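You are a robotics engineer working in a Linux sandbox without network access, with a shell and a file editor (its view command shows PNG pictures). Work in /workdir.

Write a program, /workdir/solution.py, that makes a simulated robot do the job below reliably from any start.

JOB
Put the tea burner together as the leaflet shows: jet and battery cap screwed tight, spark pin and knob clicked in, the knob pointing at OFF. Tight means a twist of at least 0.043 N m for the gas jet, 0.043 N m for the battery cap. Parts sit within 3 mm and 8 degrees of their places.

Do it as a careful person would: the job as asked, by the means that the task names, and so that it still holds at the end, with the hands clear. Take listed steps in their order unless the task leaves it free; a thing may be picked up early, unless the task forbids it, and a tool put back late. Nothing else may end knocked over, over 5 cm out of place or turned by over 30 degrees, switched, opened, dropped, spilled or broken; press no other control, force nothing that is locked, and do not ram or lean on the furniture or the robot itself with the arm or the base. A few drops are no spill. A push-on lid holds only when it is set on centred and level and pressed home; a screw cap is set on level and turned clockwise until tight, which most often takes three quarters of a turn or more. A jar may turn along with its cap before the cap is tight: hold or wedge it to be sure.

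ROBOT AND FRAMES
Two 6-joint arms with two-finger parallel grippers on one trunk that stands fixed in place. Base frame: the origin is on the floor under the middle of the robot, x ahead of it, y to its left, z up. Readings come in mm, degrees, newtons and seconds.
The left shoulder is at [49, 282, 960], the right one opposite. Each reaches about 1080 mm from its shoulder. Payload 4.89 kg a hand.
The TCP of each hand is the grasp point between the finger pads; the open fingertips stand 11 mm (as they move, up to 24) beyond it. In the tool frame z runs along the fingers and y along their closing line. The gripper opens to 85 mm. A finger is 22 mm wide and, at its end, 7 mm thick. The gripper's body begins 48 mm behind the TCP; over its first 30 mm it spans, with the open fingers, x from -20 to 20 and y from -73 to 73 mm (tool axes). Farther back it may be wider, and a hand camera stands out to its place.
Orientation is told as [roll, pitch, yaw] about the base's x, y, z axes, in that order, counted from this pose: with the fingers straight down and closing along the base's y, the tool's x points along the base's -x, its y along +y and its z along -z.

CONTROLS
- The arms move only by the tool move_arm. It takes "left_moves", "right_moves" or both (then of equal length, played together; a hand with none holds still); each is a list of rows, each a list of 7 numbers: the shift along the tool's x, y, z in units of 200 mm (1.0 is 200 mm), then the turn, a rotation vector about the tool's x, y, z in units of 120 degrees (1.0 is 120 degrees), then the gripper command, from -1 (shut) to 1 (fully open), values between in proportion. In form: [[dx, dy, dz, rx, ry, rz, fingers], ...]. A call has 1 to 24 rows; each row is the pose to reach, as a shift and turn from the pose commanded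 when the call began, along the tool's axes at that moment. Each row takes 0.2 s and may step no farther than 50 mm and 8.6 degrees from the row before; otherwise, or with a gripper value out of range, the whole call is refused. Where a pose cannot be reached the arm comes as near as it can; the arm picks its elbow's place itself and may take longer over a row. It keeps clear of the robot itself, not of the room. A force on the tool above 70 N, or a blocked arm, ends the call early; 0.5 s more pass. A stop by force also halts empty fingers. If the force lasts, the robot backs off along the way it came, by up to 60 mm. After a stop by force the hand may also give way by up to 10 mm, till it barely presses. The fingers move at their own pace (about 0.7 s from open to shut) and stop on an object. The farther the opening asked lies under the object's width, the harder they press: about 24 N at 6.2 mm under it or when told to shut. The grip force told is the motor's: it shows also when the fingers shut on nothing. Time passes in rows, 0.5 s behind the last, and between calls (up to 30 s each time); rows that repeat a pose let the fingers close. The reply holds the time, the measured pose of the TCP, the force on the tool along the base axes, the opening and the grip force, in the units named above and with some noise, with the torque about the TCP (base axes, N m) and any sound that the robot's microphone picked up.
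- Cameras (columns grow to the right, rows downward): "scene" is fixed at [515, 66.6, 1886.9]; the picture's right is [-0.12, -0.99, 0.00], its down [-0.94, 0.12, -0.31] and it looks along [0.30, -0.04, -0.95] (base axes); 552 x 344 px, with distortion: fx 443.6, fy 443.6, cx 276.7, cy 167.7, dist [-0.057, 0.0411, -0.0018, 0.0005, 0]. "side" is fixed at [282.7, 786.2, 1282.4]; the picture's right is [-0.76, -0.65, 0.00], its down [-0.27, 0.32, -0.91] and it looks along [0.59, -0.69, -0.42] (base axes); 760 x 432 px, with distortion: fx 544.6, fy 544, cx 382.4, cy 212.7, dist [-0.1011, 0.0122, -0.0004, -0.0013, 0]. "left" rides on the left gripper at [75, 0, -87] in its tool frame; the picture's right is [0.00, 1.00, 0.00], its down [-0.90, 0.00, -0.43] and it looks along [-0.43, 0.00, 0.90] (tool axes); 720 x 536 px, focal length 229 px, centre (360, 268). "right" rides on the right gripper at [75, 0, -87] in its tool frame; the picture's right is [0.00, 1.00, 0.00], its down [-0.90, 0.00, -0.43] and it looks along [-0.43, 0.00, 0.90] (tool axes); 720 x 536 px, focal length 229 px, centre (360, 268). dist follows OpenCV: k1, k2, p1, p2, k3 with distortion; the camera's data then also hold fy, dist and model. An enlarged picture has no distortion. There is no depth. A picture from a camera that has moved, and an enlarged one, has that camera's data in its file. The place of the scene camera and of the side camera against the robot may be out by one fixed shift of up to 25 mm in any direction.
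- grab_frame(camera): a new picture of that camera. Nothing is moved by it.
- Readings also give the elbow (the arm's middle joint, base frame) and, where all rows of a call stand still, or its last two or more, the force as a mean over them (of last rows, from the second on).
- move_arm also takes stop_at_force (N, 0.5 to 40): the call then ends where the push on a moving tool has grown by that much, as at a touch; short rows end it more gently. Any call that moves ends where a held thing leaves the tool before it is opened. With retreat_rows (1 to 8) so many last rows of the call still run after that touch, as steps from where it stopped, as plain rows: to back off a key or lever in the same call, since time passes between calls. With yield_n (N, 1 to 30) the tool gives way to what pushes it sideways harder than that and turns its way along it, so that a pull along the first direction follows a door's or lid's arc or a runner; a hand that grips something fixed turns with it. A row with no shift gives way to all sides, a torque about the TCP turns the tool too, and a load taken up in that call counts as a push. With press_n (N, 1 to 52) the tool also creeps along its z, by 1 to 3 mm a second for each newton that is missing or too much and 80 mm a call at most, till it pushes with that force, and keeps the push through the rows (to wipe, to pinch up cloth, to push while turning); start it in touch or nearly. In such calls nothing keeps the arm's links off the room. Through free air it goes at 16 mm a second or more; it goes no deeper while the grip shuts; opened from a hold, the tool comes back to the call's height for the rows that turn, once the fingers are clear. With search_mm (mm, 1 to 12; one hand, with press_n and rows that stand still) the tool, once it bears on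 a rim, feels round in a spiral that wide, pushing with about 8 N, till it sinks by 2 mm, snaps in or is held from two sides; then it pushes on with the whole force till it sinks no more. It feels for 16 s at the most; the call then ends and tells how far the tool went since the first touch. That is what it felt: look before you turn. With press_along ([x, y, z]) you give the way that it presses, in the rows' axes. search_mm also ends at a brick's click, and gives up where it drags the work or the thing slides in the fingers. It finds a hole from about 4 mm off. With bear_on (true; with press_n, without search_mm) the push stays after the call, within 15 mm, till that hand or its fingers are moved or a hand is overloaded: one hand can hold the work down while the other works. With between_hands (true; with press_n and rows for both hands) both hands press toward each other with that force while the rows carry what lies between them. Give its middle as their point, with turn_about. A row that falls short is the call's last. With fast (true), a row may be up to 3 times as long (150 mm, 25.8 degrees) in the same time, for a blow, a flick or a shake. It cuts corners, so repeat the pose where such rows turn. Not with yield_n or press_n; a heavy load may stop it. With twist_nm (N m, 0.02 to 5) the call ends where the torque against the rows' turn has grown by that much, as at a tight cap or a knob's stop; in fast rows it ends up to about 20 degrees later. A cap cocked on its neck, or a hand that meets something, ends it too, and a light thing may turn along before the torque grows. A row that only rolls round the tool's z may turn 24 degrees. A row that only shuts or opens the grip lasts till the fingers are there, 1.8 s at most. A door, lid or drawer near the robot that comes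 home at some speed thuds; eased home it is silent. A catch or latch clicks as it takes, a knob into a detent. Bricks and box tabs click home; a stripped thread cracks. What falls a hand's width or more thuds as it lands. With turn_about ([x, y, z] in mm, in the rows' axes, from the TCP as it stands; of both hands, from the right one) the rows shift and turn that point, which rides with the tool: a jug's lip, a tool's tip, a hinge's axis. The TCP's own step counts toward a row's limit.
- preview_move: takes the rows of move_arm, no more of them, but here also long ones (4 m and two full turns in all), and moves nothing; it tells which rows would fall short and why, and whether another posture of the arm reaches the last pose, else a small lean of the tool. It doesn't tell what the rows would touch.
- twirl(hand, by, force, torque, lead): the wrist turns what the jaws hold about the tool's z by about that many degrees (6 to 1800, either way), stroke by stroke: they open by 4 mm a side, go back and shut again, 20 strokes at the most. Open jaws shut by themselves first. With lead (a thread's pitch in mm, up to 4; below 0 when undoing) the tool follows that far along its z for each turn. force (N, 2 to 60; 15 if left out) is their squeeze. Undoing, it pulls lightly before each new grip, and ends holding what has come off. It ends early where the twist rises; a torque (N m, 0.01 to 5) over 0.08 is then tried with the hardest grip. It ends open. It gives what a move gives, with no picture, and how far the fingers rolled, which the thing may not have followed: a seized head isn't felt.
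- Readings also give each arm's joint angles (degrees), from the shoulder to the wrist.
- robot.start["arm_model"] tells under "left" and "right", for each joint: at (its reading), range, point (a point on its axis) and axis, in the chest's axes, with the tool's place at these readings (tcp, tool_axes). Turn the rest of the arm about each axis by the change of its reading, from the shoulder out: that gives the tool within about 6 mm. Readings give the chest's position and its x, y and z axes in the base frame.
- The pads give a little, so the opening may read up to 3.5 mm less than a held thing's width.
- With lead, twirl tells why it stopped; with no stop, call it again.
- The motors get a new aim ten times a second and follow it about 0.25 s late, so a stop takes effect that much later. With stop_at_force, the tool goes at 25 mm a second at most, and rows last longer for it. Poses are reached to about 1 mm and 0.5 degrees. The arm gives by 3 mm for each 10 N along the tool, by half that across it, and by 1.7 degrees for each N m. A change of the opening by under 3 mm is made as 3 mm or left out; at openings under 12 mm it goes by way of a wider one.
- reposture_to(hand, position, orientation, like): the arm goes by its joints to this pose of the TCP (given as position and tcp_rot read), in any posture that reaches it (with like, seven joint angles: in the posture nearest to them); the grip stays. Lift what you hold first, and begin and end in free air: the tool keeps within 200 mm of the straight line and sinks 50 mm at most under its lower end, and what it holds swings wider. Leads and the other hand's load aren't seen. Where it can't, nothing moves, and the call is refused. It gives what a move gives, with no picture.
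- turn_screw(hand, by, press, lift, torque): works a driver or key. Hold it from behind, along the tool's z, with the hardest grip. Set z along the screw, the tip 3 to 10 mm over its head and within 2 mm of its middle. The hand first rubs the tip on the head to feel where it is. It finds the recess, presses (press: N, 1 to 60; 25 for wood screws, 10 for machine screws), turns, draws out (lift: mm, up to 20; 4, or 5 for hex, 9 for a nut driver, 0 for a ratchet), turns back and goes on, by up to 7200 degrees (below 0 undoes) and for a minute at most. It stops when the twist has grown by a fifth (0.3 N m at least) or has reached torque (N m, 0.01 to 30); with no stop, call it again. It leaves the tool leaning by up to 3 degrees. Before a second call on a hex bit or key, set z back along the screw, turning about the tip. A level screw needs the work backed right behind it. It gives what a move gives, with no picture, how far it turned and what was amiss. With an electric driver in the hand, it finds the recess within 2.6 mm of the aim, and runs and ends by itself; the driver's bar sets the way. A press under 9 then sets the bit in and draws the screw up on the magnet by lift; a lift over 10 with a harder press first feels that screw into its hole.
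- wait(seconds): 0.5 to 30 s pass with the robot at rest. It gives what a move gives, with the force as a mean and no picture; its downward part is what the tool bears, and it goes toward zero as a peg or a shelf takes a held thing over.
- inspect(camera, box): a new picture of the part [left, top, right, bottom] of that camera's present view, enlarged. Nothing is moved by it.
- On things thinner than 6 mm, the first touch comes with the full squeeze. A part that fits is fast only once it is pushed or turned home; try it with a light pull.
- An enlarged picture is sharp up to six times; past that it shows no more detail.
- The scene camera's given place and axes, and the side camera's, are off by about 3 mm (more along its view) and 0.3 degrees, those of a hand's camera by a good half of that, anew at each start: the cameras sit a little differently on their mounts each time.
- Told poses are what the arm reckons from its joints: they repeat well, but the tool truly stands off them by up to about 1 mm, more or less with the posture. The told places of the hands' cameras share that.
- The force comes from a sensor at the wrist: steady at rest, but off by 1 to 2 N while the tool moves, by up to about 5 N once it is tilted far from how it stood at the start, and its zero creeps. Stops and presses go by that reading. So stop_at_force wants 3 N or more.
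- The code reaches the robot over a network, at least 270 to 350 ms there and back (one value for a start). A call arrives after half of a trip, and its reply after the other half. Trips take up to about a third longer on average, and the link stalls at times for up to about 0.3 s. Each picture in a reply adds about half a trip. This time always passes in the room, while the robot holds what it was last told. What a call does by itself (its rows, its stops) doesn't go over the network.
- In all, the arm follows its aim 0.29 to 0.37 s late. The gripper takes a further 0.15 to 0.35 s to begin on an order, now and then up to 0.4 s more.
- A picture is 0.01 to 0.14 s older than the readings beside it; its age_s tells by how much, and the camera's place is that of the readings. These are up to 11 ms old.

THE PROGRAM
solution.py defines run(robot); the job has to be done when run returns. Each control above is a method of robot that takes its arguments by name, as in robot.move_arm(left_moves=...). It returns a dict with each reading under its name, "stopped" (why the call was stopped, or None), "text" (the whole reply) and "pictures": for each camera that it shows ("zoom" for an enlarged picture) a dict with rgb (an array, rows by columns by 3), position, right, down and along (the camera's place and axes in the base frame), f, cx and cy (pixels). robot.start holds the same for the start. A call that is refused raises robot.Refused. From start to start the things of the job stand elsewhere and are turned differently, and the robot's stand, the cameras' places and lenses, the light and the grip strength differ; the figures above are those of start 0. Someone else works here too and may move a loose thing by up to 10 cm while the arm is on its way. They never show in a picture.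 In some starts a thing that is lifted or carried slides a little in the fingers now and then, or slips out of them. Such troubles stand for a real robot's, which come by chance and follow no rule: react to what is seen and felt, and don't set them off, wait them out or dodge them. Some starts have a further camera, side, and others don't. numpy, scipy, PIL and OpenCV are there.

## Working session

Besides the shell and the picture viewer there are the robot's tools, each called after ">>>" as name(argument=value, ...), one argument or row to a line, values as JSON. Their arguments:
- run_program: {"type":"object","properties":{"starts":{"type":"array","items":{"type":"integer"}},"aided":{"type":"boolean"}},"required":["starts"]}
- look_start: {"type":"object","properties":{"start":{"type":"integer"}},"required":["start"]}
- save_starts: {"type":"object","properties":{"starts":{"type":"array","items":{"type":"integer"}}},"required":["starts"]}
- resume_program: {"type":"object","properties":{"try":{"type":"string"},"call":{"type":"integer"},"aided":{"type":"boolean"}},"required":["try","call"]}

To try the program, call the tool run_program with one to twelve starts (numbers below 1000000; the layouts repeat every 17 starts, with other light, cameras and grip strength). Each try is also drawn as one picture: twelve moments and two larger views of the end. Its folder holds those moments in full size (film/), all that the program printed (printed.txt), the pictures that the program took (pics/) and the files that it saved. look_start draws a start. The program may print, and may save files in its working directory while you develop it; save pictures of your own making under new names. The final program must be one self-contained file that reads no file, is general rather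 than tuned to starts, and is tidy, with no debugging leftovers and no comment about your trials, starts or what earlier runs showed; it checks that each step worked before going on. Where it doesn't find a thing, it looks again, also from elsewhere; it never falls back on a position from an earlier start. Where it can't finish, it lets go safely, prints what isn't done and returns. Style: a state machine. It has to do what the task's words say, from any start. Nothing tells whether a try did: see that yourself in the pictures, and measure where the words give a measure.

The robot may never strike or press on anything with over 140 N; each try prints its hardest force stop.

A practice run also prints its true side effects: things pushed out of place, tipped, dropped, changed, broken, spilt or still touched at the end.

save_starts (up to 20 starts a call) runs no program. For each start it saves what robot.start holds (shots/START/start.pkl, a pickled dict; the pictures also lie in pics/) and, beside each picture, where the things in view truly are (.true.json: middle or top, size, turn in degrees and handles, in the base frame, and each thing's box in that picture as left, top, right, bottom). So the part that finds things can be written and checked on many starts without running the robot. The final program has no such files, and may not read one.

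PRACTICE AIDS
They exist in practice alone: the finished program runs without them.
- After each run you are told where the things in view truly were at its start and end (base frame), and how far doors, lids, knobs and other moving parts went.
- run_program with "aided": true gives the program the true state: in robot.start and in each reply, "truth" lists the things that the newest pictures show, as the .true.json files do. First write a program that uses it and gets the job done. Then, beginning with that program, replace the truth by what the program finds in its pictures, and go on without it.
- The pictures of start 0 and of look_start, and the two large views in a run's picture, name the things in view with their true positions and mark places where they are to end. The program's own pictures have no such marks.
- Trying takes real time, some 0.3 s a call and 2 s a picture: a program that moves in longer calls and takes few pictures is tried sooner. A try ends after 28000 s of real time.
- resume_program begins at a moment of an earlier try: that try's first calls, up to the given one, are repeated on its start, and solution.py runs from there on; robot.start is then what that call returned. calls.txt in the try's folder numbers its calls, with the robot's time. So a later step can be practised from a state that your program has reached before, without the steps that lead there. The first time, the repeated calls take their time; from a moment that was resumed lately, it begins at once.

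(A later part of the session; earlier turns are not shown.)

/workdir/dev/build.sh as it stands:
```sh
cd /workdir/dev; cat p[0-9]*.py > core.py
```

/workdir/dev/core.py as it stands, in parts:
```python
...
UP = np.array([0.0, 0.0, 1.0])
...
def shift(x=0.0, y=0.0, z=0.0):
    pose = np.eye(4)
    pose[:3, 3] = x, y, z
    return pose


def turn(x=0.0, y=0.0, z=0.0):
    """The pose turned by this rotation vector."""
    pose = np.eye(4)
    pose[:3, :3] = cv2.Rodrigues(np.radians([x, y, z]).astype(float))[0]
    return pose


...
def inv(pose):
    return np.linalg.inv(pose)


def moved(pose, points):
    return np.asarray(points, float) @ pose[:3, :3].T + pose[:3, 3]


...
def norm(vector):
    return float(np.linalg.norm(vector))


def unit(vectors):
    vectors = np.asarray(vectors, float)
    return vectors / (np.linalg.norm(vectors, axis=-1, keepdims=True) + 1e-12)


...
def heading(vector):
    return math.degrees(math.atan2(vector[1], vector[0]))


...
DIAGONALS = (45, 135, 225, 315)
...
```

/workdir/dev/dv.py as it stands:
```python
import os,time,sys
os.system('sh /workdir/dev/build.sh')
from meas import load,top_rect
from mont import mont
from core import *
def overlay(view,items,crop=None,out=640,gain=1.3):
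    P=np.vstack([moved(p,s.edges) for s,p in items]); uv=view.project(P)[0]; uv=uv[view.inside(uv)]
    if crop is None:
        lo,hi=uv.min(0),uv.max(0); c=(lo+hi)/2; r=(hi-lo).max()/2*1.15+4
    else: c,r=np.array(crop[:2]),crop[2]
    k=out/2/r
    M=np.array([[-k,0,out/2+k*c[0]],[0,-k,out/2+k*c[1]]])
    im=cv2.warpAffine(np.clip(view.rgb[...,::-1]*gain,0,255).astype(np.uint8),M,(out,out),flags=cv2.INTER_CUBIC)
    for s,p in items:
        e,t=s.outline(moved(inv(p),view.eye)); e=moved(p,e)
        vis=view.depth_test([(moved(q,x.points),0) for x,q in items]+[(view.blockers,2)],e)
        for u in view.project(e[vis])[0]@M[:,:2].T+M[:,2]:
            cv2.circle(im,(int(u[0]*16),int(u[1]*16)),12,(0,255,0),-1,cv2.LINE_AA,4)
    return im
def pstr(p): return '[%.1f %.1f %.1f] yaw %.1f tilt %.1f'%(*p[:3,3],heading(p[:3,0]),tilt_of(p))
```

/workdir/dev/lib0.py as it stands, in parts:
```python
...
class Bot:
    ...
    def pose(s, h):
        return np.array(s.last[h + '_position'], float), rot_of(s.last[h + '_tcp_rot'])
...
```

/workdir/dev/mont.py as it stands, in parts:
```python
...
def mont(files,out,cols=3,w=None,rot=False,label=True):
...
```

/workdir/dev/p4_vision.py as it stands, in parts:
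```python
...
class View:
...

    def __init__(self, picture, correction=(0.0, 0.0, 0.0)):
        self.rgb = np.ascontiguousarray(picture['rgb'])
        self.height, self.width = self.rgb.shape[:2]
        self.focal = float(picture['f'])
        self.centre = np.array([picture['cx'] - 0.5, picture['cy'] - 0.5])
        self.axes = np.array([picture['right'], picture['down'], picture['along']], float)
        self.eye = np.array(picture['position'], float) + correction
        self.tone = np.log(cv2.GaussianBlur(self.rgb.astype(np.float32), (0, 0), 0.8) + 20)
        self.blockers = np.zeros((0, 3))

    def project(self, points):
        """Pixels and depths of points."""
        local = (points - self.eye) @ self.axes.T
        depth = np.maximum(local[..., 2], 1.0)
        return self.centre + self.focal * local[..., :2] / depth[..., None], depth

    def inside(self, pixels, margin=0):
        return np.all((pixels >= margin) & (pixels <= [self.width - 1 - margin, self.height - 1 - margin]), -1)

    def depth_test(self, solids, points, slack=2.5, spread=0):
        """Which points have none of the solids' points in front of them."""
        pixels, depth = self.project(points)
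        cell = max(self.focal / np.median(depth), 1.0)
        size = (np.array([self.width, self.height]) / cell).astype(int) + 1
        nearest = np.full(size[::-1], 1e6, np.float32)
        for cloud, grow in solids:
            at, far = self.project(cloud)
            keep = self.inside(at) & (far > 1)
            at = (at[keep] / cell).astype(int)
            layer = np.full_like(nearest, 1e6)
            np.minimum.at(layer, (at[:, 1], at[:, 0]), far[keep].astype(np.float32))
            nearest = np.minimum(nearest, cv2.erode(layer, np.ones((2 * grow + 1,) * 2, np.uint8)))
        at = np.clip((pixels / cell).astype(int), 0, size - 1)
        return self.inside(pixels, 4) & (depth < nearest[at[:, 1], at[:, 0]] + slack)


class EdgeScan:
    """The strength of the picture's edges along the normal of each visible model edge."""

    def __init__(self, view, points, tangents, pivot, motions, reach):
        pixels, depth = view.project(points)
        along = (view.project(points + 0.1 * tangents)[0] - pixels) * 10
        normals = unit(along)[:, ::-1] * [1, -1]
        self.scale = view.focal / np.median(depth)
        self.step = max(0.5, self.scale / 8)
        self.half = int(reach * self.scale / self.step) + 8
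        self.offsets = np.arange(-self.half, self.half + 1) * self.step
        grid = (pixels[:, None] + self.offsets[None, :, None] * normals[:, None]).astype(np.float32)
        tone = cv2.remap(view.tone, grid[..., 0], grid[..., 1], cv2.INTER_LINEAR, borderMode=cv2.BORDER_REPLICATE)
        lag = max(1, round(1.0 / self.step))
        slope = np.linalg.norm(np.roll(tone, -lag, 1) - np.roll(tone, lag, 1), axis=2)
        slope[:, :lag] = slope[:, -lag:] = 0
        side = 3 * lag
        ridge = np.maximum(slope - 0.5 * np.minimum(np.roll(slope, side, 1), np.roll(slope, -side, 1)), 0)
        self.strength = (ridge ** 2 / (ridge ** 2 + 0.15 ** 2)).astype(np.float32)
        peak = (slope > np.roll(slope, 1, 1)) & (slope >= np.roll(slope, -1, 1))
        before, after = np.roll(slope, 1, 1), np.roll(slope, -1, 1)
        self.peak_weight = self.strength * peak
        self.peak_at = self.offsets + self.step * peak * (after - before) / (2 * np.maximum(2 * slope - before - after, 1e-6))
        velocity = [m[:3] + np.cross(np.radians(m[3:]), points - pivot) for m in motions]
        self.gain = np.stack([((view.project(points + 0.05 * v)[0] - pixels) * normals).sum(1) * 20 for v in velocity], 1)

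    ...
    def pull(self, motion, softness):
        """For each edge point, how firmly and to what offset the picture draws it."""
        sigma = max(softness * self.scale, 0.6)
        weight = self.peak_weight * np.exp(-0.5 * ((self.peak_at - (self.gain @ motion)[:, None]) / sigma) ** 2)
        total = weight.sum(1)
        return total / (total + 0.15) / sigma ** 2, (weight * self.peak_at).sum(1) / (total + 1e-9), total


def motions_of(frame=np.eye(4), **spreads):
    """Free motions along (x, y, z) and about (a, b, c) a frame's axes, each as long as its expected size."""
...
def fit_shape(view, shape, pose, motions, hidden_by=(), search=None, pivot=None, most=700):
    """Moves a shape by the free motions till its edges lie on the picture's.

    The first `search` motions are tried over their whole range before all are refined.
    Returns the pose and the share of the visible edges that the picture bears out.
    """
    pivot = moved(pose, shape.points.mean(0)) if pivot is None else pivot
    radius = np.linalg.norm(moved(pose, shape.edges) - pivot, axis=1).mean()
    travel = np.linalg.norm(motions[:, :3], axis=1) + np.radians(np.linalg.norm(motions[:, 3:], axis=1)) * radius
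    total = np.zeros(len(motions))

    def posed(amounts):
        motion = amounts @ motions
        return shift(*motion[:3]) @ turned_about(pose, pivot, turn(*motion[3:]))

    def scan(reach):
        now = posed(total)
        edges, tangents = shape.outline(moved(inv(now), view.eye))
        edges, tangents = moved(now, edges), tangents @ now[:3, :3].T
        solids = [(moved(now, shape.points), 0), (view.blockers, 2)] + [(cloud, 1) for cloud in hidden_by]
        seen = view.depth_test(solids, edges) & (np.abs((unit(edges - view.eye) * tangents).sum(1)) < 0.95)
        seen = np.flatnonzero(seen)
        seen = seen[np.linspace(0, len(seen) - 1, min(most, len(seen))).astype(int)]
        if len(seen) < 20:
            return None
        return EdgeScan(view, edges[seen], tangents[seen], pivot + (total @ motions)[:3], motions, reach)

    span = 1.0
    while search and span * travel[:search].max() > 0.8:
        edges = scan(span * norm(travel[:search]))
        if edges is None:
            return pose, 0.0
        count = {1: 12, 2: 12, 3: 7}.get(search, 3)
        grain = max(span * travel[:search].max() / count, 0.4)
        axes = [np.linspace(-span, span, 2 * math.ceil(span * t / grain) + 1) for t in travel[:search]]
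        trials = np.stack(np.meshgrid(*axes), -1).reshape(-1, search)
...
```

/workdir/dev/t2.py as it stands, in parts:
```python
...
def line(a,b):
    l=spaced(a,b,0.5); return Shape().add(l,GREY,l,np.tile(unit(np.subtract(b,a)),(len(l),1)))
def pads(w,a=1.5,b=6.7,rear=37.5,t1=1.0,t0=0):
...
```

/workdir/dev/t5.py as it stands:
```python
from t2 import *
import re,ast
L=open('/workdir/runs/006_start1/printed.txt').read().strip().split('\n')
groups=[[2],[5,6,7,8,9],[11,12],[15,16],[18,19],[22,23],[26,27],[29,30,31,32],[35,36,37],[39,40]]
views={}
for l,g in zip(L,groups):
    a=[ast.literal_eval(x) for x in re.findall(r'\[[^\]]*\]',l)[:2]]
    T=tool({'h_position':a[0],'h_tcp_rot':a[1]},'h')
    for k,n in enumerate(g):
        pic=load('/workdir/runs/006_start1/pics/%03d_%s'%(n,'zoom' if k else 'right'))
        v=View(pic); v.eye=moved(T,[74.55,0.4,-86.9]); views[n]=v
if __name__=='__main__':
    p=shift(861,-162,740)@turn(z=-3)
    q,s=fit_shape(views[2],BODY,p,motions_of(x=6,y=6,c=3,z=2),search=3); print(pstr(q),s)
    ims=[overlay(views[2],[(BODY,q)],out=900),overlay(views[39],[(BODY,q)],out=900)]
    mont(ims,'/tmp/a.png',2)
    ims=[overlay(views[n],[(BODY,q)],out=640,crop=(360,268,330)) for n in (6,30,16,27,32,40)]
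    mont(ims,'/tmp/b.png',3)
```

View /tmp/a.png

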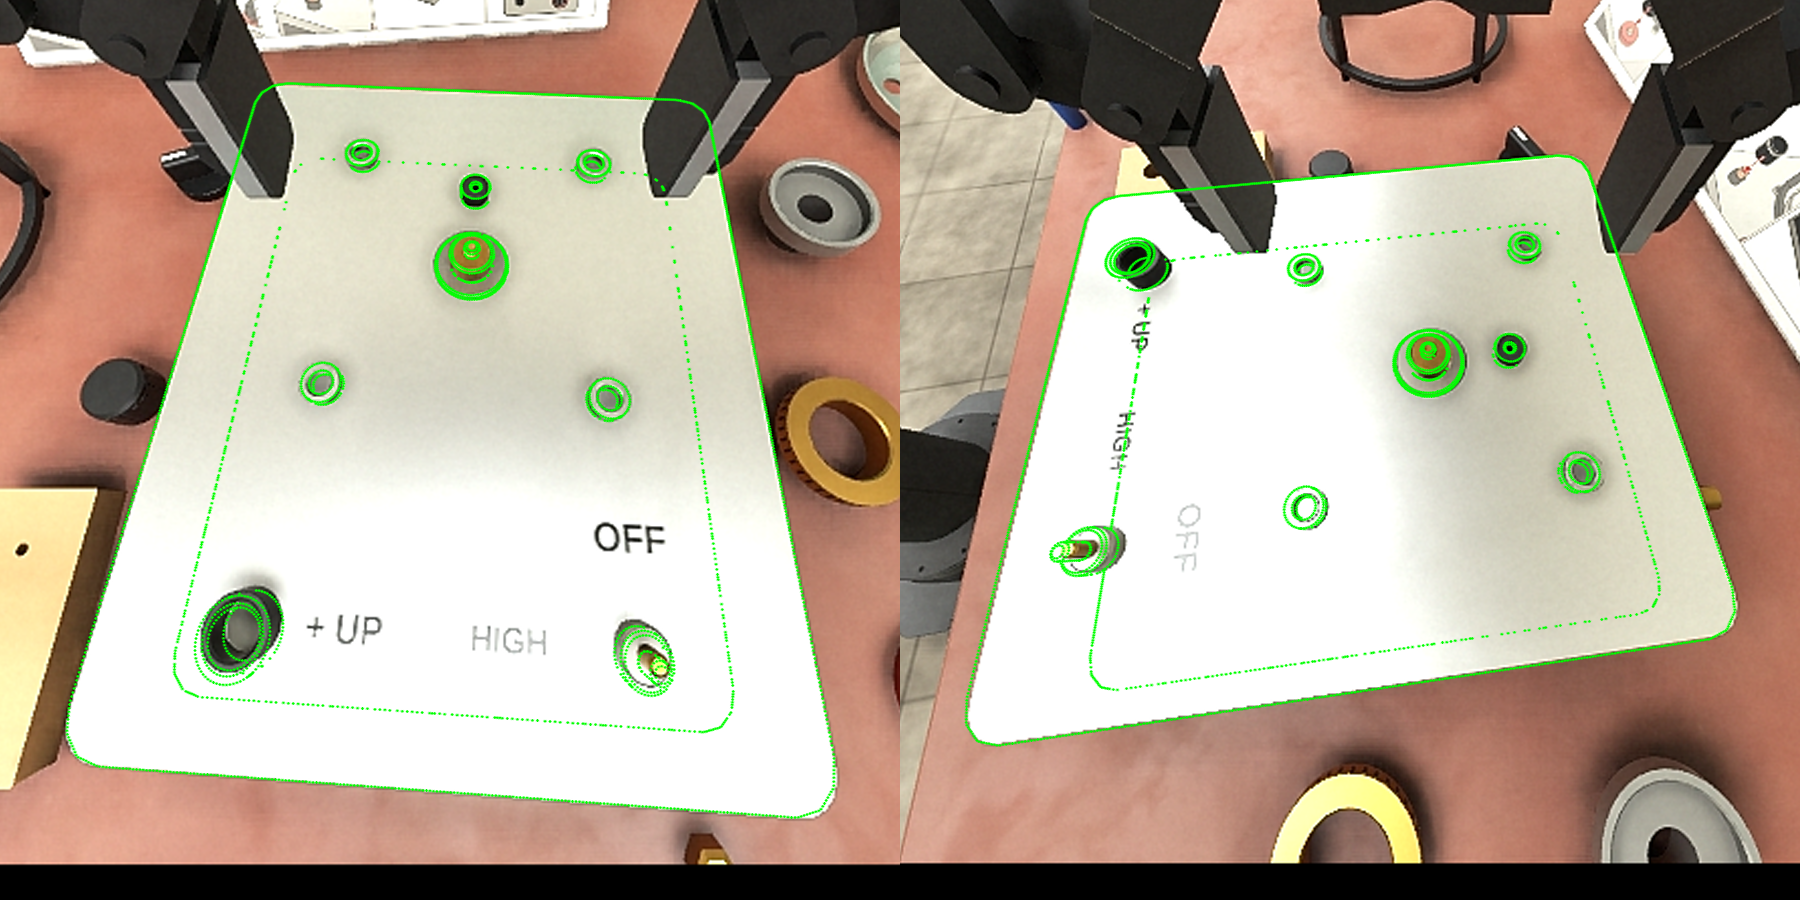

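View /tmp/b.png

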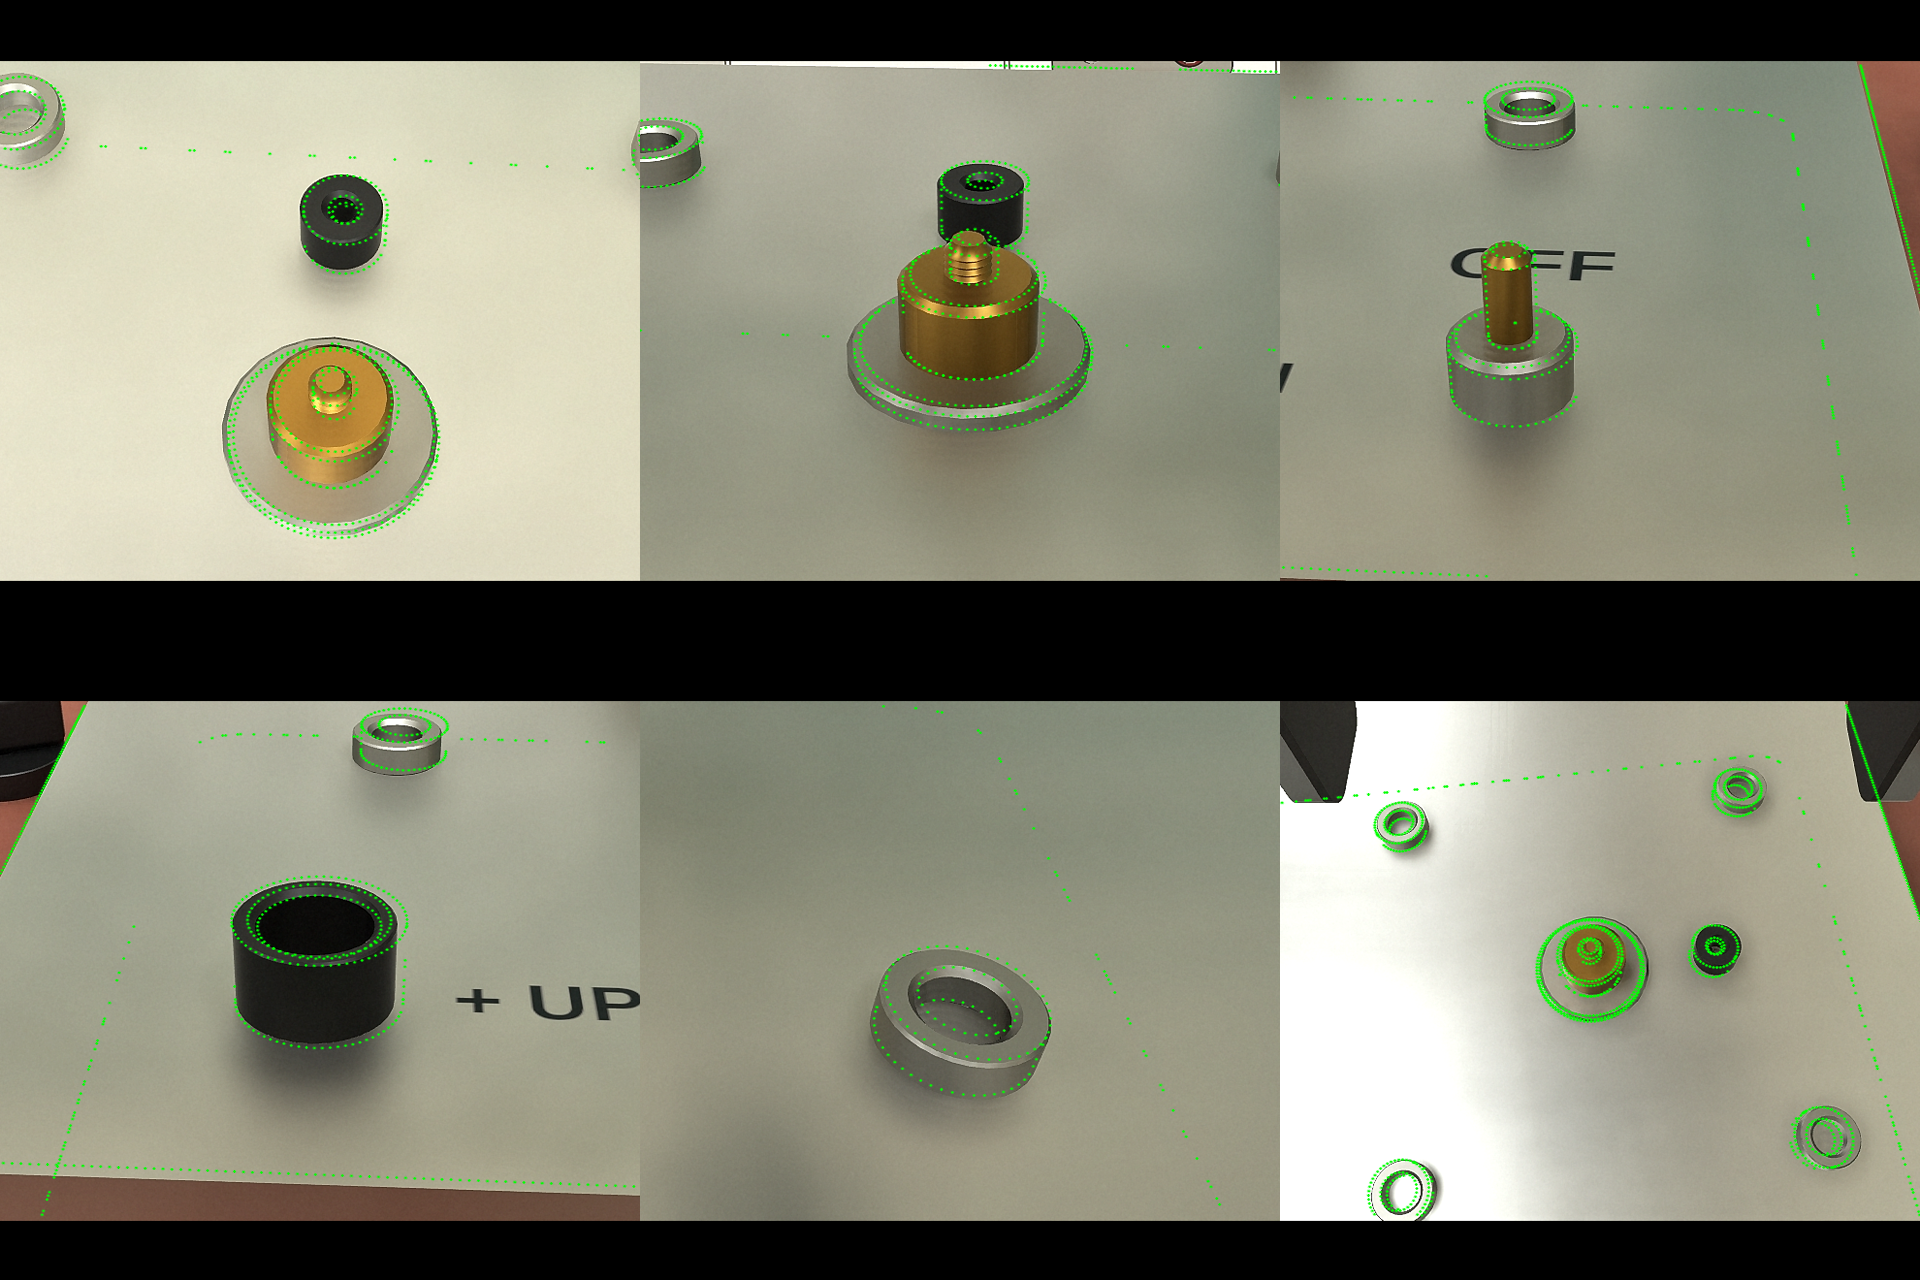

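```bash
cd /workdir/dev; cat > p2_shapes.py <<'EOF'
# ---------------------------------------------------------------- shapes

TABLE, BLACK, GREY, BRASS, RED, WOOD, BLUE, OTHER, UNSEEN = range(9)


class Shape:
    """A solid as surface points with their paint, sharp edges, and round walls.

    An edge point is four vectors: its place, its tangent and the normals of the faces that meet there.
    """

    def __init__(self, *pieces):
        self.points = np.zeros((0, 3))
        self.paint = np.zeros(0, int)
        self.edges = np.zeros((0, 4, 3))
        self.walls = []
        for piece in pieces:
            self.add(piece.points, piece.paint, piece.edges, piece.walls)

    def add(self, points=(), paint=0, edges=(), walls=()):
        points = np.reshape(points, (-1, 3))
        self.points = np.vstack([self.points, points])
        self.paint = np.concatenate([self.paint, np.broadcast_to(paint, len(points))])
        self.edges = np.vstack([self.edges, np.reshape(edges, (-1, 4, 3))])
        self.walls += list(walls)
        return self

    def at(self, pose):
        walls = [(pose @ frame, a, b) for frame, a, b in self.walls]
        return Shape().add(moved(pose, self.points), self.paint, moved_edges(pose, self.edges), walls)

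    def around(self, *angles):
        return Shape(*[self.at(turn(z=a)) for a in angles])

    def where(self, keep):
        on_face = keep(self.points)
        return Shape().add(self.points[on_face], self.paint[on_face], self.edges[keep(self.edges[:, 0])], self.walls)

    def outline(self, eye):
        """The edges that face the eye, with the sides of the round walls."""
        facing = (self.edges[:, 2:] * unit(eye - self.edges[:, :1])).sum(2).max(1) > 0
        edges = [self.edges[facing]]
        for frame, (r0, z0), (r1, z1) in self.walls:
            ex, ey, ez = moved(inv(frame), eye)
            cosine = (r0 + (r1 - r0) * (ez - z0) / (z1 - z0)) / max(math.hypot(ex, ey), 1e-6)
            for side in (-1, 1) * (abs(cosine) < 1):
                bearing = turn(z=heading([ex, ey]) + side * math.degrees(math.acos(cosine)))
                normal = [z1 - z0, 0, r0 - r1]
                edges.append(moved_edges(frame @ bearing, edge_line([r0, 0, z0], [r1, 0, z1], normal, normal)))
        return np.vstack(edges)


def moved_edges(pose, edges):
    edges = edges @ pose[:3, :3].T
    edges[:, 0] += pose[:3, 3]
    return edges


def spaced(a, b, step):
    a, b = np.asarray(a, float), np.asarray(b, float)
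    count = max(1, math.ceil(norm(b - a) / step))
    return a + np.outer((np.arange(count) + 0.5) / count, b - a)


def edge_line(a, b, *normals):
    return np.stack(np.broadcast_arrays(spaced(a, b, 0.8), unit(np.subtract(b, a)), *unit(normals)), 1)


def circle(radius, z, step):
    a = np.linspace(0, 2 * np.pi, max(8, math.ceil(2 * np.pi * radius / step)), endpoint=False)
    return np.stack([radius * np.cos(a), radius * np.sin(a), np.full(len(a), float(z))], 1)


def lathe(paint, *profile, step=0.7):
    """A profile of (radius, height) corners turned round z; an outer wall runs upward."""
    shape = Shape()
    faces = {}
    for a, b in zip(profile, profile[1:]):
        shape.add(np.vstack([circle(r, z, step) for r, z in [a, *spaced(a, b, step), b]]), paint)
        if b[1] > a[1] + 1.5:
            shape.add(walls=[(np.eye(4), a, b)])
        for corner in (a, b):
            faces.setdefault(corner, []).append(unit([b[1] - a[1], a[0] - b[0]]))
    for (r, z), normals in faces.items():
        if r > 0:
            rim = circle(r, z, 0.8)
            outward = unit(rim * [1, 1, 0])
            sides = [n[0] * outward + n[1] * UP for n in (normals[0], normals[-1])]
            shape.add(edges=np.stack([rim, np.cross(UP, outward), *sides], 1))
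    return shape


def prism(paint, corners, z0, z1, step=0.7, upright_edges=True):
    """A convex outline, counterclockwise, drawn up from z0 to z1."""
    shape = Shape()
    corners = np.array(corners, float)
    ends = np.roll(corners, -1, 0)
    normals = unit(np.cross(np.pad(ends - corners, ((0, 0), (0, 1))), UP))
    spans = [spaced([a], [b], step)[:, 0] for a, b in zip(corners.min(0), corners.max(0))]
    face = np.stack(np.meshgrid(*spans), -1).reshape(-1, 2)
    heights = np.linspace(z0, z1, math.ceil((z1 - z0) / step) + 1)
    for a, b, normal, before in zip(corners, ends, normals, np.roll(normals, 1, 0)):
        face = face[(face - a) @ normal[:2] <= 0]
        side = np.vstack([a, spaced(a, b, step)])
        shape.add(np.column_stack([np.tile(side, (len(heights), 1)), np.repeat(heights, len(side))]), paint)
        shape.add(edges=edge_line((*a, z0), (*b, z0), normal, -UP))
        shape.add(edges=edge_line((*a, z1), (*b, z1), normal, UP))
        if upright_edges:
            shape.add(edges=edge_line((*a, z0), (*a, z1), normal, before))
    for z in (z0, z1):
        shape.add(np.column_stack([face, np.full(len(face), float(z))]), paint)
    return shape


def box(paint, x0, x1, y0, y1, z0, z1, step=0.7):
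    return prism(paint, [(x0, y0), (x1, y0), (x1, y1), (x0, y1)], z0, z1, step)


def hexagon(across_flats):
    return [moved(turn(z=a), [across_flats / math.sqrt(3), 0, 0])[:2] for a in range(30, 390, 60)]


def rounded(x0, x1, y0, y1, radius):
    middles = [(x1 - radius, y1 - radius), (x0 + radius, y1 - radius),
               (x0 + radius, y0 + radius), (x1 - radius, y0 + radius)]
    return [moved(shift(*m) @ turn(z=90 * k + a), [radius, 0, 0])[:2]
            for k, m in enumerate(middles) for a in (0, 30, 60, 90)]


EOF
python - <<'EOF'
s=open('p4_vision.py').read()
s=s.replace('''    def __init__(self, picture, correction=(0.0, 0.0, 0.0)):''','''    def __init__(self, picture, camera=None):''')
s=s.replace('''        self.axes = np.array([picture['right'], picture['down'], picture['along']], float)
        self.eye = np.array(picture['position'], float) + correction
''','''        if camera is None: #DBG
            camera = np.eye(4); camera[:3, :3] = np.array([picture['right'], picture['down'], picture['along']], float).T; camera[:3, 3] = picture['position'] #DBG
        self.axes, self.eye = camera[:3, :3].T, camera[:3, 3]
''')
s=s.replace('''    def depth_test(self, solids, points, slack=2.5, spread=0):
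        """Which points have none of the solids' points in front of them."""
''','''    def depth_test(self, solids, points, slack=1.5):
        """Which points have no solid in front of them; a solid is a cloud and how far to fatten it."""
''')
s=s.replace('''        return self.inside(pixels, 4) & (depth < nearest[at[:, 1], at[:, 0]] + slack)
''','''        return self.inside(pixels, 4) & (depth < nearest[at[:, 1], at[:, 0]] + slack)

    def visible_edges(self, shape, pose, hidden_by=()):
        edges = moved_edges(pose, shape.outline(moved(inv(pose), self.eye)))
        edges = edges[np.abs((unit(edges[:, 0] - self.eye) * edges[:, 1]).sum(1)) < 0.95]
        if len(edges) == 0:
            return edges
        solids = [(moved(pose, shape.points), 0), (self.blockers, 2)] + [(cloud, 1) for cloud in hidden_by]
        return edges[self.depth_test(solids, edges[:, 0] + 1.2 * unit(edges[:, 2] + edges[:, 3]))]
''')
s=s.replace('''    def __init__(self, view, points, tangents, pivot, motions, reach):
''','''    def __init__(self, view, edges, pivot, motions, reach):
        points, tangents = edges[:, 0], edges[:, 1]
''')
s=s.replace("moved(pose, shape.edges) - pivot","moved(pose, shape.edges[:, 0]) - pivot")
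a=s.index("        now = posed(total)\n"); b=s.index("    span = 1.0")
s=s[:a]+'''        seen = view.visible_edges(shape, posed(total), hidden_by)
        if len(seen) < 20:
            return None
        seen = seen[np.linspace(0, len(seen) - 1, min(most, len(seen))).astype(int)]
        return EdgeScan(view, seen, pivot + (total @ motions)[:3], motions, reach)

'''+s[b:]
open('p4_vision.py','w').write(s)
s=open('dv.py').read()
s=s.replace("moved(p,s.edges) for","moved(p,s.edges[:,0]) for")
a=s.index("        e,t=s.outline"); b=s.index("            cv2.circle")
s=s[:a]+'''        e=view.visible_edges(s,p,[moved(q,x.points) for x,q in items if x is not s])[:,0]
        for u in view.project(e)[0]@M[:,:2].T+M[:,2]:
'''+s[b:]
s+='''
def bundle(views,make,x0,pose_of=None,sig=None,iters=(0.8,0.6,0.4,0.3,0.25,0.2,0.2),hidden=()):
    """fit the parameters of make(x)->Shape in world to several views"""
    from scipy.spatial import cKDTree
    x=np.array(x0,float); I=np.eye(4); sig=np.ones(len(x))*1.5 if sig is None else np.array(sig,float)
    for soft in iters:
        S=make(x); Sd=[make(x+0.05*np.eye(len(x))[k]) for k in range(len(x))]
        A=np.diag(1/sig**2); b=(np.array(x0)-x)/sig**2; sc=[]
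        for v in views:
            E=v.visible_edges(S,I,hidden)
            if len(E)<8: continue
            es=EdgeScan(v,E,np.zeros(3),motions_of(x=1,y=1,z=1),2.0)
            G=[]
            for D in Sd:
                F=D.outline(v.eye); j=cKDTree(F[:,0]).query(E[:,0])[1]
                d=F[j,0]-E[:,0]; d-=F[j,1]*((d*F[j,1]).sum(1,keepdims=True))
                n=np.linalg.norm(d,axis=1); d[n>0.15]=0
                d[n<0.002]=0
                G.append((es.gain*d).sum(1)/0.05)
            G=np.stack(G,1)
            w,t,f=es.pull(np.zeros(3),soft); w=w*0.2
            A+=G.T@(G*w[:,None]); b+=G.T@(w*t); sc.append(np.minimum(f,1).mean())
        x+=np.linalg.solve(A,b)
    return x,np.sqrt(np.diag(np.linalg.inv(A))),np.round(sc,2)
'''
open('dv.py','w').write(s)
s=open('t2.py').read()
s=s.replace("l=spaced(a,b,0.5); return Shape().add(l,GREY,l,np.tile(unit(np.subtract(b,a)),(len(l),1)))","return Shape().add(spaced(a,b,0.5),GREY,edge_line(a,b,(1,0,-1),(1,0,-1)))")
open('t2.py','w').write(s)
EOF
cat > t6.py <<'EOF'
from t5 import *
B=shift(861,-162,810)@turn(z=-3.1)
V=[views[n] for n in (6,7,8,9,12,16,19,23,27,30,31,32,36,37,40)]
def go(name,make,x0,**k):
    x,s,sc=bundle(V,lambda x:make(x[3:]).at(B@shift(*x[:3])),x0,**k); print(name,x.round(2),s.round(2),sc); return make(x[3:]).at(B@shift(*x[:3]))
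S=[]
S.append(go('boss',lambda p:Shape(lathe(GREY,(p[0],0),(p[0],p[1]),(p[2],p[3]),(p[4],p[3])),lathe(BRASS,(p[4],p[3]),(p[4],p[5]),(p[6],p[7]),(p[8],p[7]),(p[8],p[9]),(p[10],p[11]),(0,p[11]))),[0,0,0,15.9,2,14.9,3,9,12,8,13,3,17,2,18]))
S.append(go('pin',lambda p:lathe(BLACK,(p[0],0),(p[0],p[1]),(p[2],p[1]),(p[3],p[4])),[36,0,0,6.5,8,3.2,2.2,7]))
for a in DIAGONALS:
    c=moved(turn(z=a),[77,0,0])
    S.append(go('foot',lambda p:lathe(GREY,(p[0],0),(p[0],p[1]),(p[2],p[3]),(p[4],p[3]),(p[5],p[6])),[c[0],c[1],0,7.5,4.3,7,5,4.8,3.8,4]))
S.append(go('valve',lambda p:lathe(GREY,(p[0],0),(p[0],p[1]),(p[2],p[3]),(p[4],p[3]),(p[4],p[5]),(p[6],p[7]),(0,p[7])),[-134,-60,0,8,7,7,8,3,19,1.7,20.3]))
S.append(go('tube',lambda p:lathe(BLACK,(p[0],0),(p[0],p[1]),(p[2],p[1]),(p[3],p[4])),[-134,65,0,10.3,12,9,7.8,11]))
mont([overlay(views[n],[(Shape(*S),np.eye(4))],out=640,crop=(360,268,r)) for n,r in ((6,230),(30,200),(16,200),(27,200),(32,200),(23,200))],'/tmp/b.png',3)
x,s,sc=bundle([views[n] for n in (2,5,39,35,29,26,15)],lambda x:prism(GREY,rounded(x[0],x[1],x[2],x[3],x[4]),x[5]-1,x[5],5,False).at(B@turn(z=x[6]/3)),[-169,101,-115,115,14,0,0]); print(x.round(2),s.round(2),sc)
EOF
time python t6.py
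```

```text
Traceback (most recent call last):
  File "/workdir/dev/t6.py", line 7, in <module>
    S.append(go('boss',lambda p:Shape(lathe(GREY,(p[0],0),(p[0],p[1]),(p[2],p[3]),(p[4],p[3])),lathe(BRASS,(p[4],p[3]),(p[4],p[5]),(p[6],p[7]),(p[8],p[7]),(p[8],p[9]),(p[10],p[11]),(0,p[11]))),[0,0,0,15.9,2,14.9,3,9,12,8,13,3,17,2,18]))
             ~~^^^^^^^^^^^^^^^^^^^^^^^^^^^^^^^^^^^^^^^^^^^^^^^^^^^^^^^^^^^^^^^^^^^^^^^^^^^^^^^^^^^^^^^^^^^^^^^^^^^^^^^^^^^^^^^^^^^^^^^^^^^^^^^^^^^^^^^^^^^^^^^^^^^^^^^^^^^^^^^^^^^^^^^^^^^^^^^^^^^^^^^^^^^^^^^^^^^^^^^^^^^^^^^^^^^^^^^^^^^^
  File "/workdir/dev/t6.py", line 5, in go
    x,s,sc=bundle(V,lambda x:make(x[3:]).at(B@shift(*x[:3])),x0,**k); print(name,x.round(2),s.round(2),sc); return make(x[3:]).at(B@shift(*x[:3]))
           ~~~~~~^^^^^^^^^^^^^^^^^^^^^^^^^^^^^^^^^^^^^^^^^^^^^^^^^^^
  File "/workdir/dev/dv.py", line 29, in bundle
    E=v.visible_edges(S,I,hidden)
  File "/workdir/dev/core.py", line 302, in visible_edges
    edges = moved_edges(pose, shape.outline(moved(inv(pose), self.eye)))
                              ~~~~~~~~~~~~~^^^^^^^^^^^^^^^^^^^^^^^^^^^^
  File "/workdir/dev/core.py", line 124, in outline
    for side in (-1, 1) * (abs(cosine) < 1):
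                ~~~~~~~~^~~~~~~~~~~~~~~~~~~
TypeError: can't multiply sequence by non-int of type 'numpy.bool'

real	0m0.757s
user	0m0.752s
sys	0m0.143s
```

View /tmp/b.png

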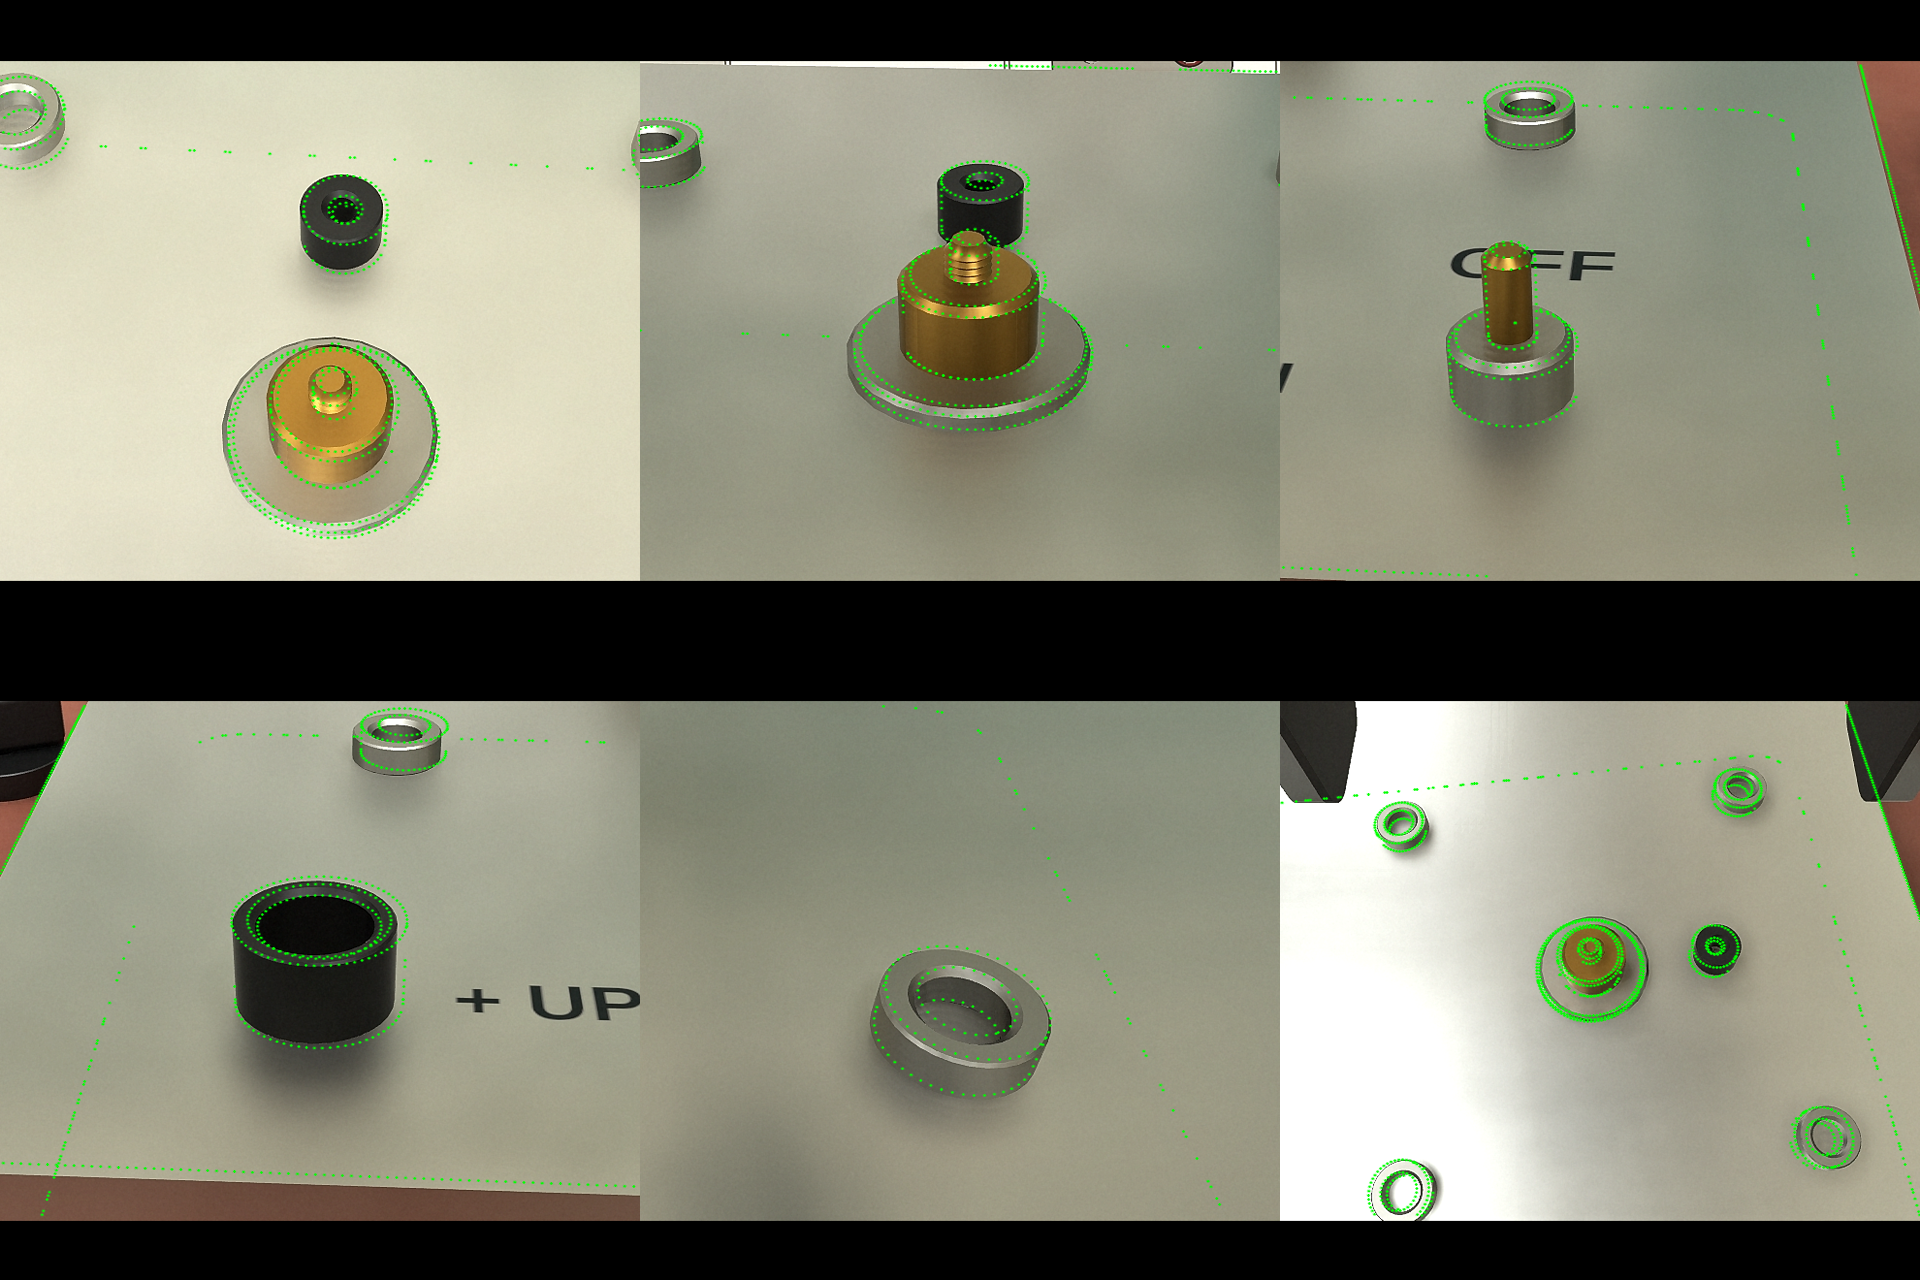

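```bash
cd /workdir/dev; sed -i 's/for side in (-1, 1) \* (abs(cosine) < 1):/for side in (-1, 1) if abs(cosine) < 1 else ():/' p2_shapes.py; time python t6.py
```

```text
boss [ 1.18 -0.09  0.06 15.66  2.18 15.54  3.21  8.78 12.11  8.83 12.67  2.63
 16.41  2.08 18.3 ] [0.02 0.02 0.09 0.03 0.09 0.02 0.1  0.03 0.12 0.03 0.1  0.04 0.16 0.06
 0.13] [0.57 0.56 0.56 0.52 0.53 0.38]
pin [36.98 -0.14  0.95  6.39  7.46  2.54  2.35  6.73] [0.04 0.03 0.09 0.03 0.09 0.05 0.09 0.17] [0.69 0.66 0.64 0.58 0.6  0.32]
foot [55.45 54.16  0.3   6.9   4.6   6.65  4.47  4.68  3.92  4.59] [0.08 0.05 0.1  0.05 0.1  0.06 0.1  0.07 0.07 0.11] [0.34 0.6  0.58 0.12 0.18]
foot [-53.5   54.88  -0.1    7.76   4.69   7.67   4.87   5.14   4.35   4.1 ] [0.05 0.04 0.12 0.07 0.15 0.06 0.13 0.07 0.08 0.17] [0.78 0.71]
foot [-5.357e+01 -5.546e+01 -3.000e-02  7.750e+00  4.770e+00  7.750e+00
  4.630e+00  4.620e+00  4.490e+00  4.080e+00] [0.03 0.03 0.11 0.04 0.13 0.05 0.12 0.05 0.07 0.16] [0.72 0.72 0.69 0.71]
foot [ 54.96 -54.5    1.29   7.04   2.83   6.37   3.98   5.54   3.7    4.33] [0.08 0.05 0.14 0.07 0.25 0.07 0.16 0.08 0.1  0.24] [0.25 0.49 0.49 0.23]
valve [-1.3238e+02 -6.0300e+01 -3.0000e-02  7.6300e+00  7.7000e+00  7.3600e+00
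  7.3600e+00  2.6800e+00  1.9140e+01  1.9200e+00  2.0330e+01] [0.03 0.03 0.15 0.03 0.17 0.04 0.18 0.04 0.21 0.06 0.2 ] [0.38 0.46 0.43 0.32]
tube [-133.26   64.91    0.34    9.56   11.24    8.88    8.45   10.85] [0.04 0.03 0.13 0.04 0.14 0.04 0.05 0.16] [0.31 0.32 0.4 ]
[-1.6866e+02  1.0206e+02 -1.1592e+02  1.1469e+02  1.2660e+01  1.0000e-01
  1.6000e-01] [0.03 0.05 0.03 0.04 0.16 0.02 0.04] [0.68 0.75 0.62 0.4  0.56 0.47 0.5 ]
real	0m3.564s
user	0m3.648s
sys	0m0.134s
```

```bash
cd /workdir/dev; sed -i 's/B=shift(861,-162,810)@turn(z=-3.1)/np.set_printoptions(suppress=True,linewidth=200);B=shift(862.1,-162.25,810)@turn(z=-3.0)/' t6.py; sed -i 's/\[0,0,0,15.9,2,14.9,3,9,12,8,13,3,17,2,18\]/[0,0,0,16,2.2,15.2,3,9,12.2,8.2,13,2.8,16.8,1.8,18]/; s/\[36,0,0,6.5,8,3.2,2.2,7\]/[36,0,0,6.5,8,3.2,2.2,7]/; s/7.5,4.3,7,5,4.8,3.8,4\]/7.8,4.4,7.2,5,5.1,4.2,4]/' t6.py; python t6.py
```

```text
boss [ 0.17  0.09 -0.03 15.65  2.16 15.48  3.28  8.82 12.15  8.55 13.16  2.67 16.48  2.08 18.33] [0.02 0.02 0.09 0.03 0.09 0.02 0.09 0.03 0.11 0.04 0.1  0.04 0.15 0.06 0.13] [0.55 0.58 0.58 0.44 0.46 0.42]
pin [35.9  -0.01  0.96  6.39  7.43  2.58  2.4   6.67] [0.04 0.03 0.09 0.03 0.09 0.06 0.08 0.17] [0.7  0.66 0.64 0.56 0.58 0.33]
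foot [55.76 55.05 -0.03  7.68  4.79  7.43  4.26  4.39  4.53  3.97] [0.06 0.05 0.09 0.04 0.1  0.06 0.09 0.05 0.2  0.2 ] [0.57 0.73 0.72 0.1  0.36]
foot [-54.45  55.16  -0.13   7.73   4.77   7.69   4.87   5.23   4.32   4.16] [0.05 0.04 0.11 0.05 0.23 0.05 0.12 0.07 0.08 0.16] [0.77 0.77]
foot [-54.72 -55.23  -0.08   7.73   4.68   7.71   4.93   5.24   4.49   4.1 ] [0.03 0.03 0.11 0.05 0.13 0.04 0.11 0.04 0.05 0.15] [0.73 0.77 0.72 0.8 ]
foot [ 55.55 -55.26   0.53   7.61   4.51   7.7    4.64   4.75   4.51   4.15] [0.07 0.04 0.13 0.06 0.16 0.05 0.15 0.07 0.08 0.39] [0.67 0.73 0.72 0.58]
valve [-133.02  -59.82   -0.09    7.93    7.43    7.12    8.72    2.96   18.98    2.11   20.17] [0.03 0.03 0.14 0.03 0.16 0.04 0.15 0.03 0.19 0.05 0.18] [0.54 0.61 0.7  0.54]
tube [-133.32   65.04   -0.06    9.88   11.52    9.34    7.72   11.46] [0.04 0.03 0.12 0.04 0.14 0.04 0.04 0.15] [0.38 0.37 0.49]
[-169.77  100.95 -115.73  114.88   12.66    0.1    -0.14] [0.03 0.05 0.03 0.04 0.16 0.02 0.04] [0.68 0.75 0.62 0.4  0.56 0.47 0.5 ]
```

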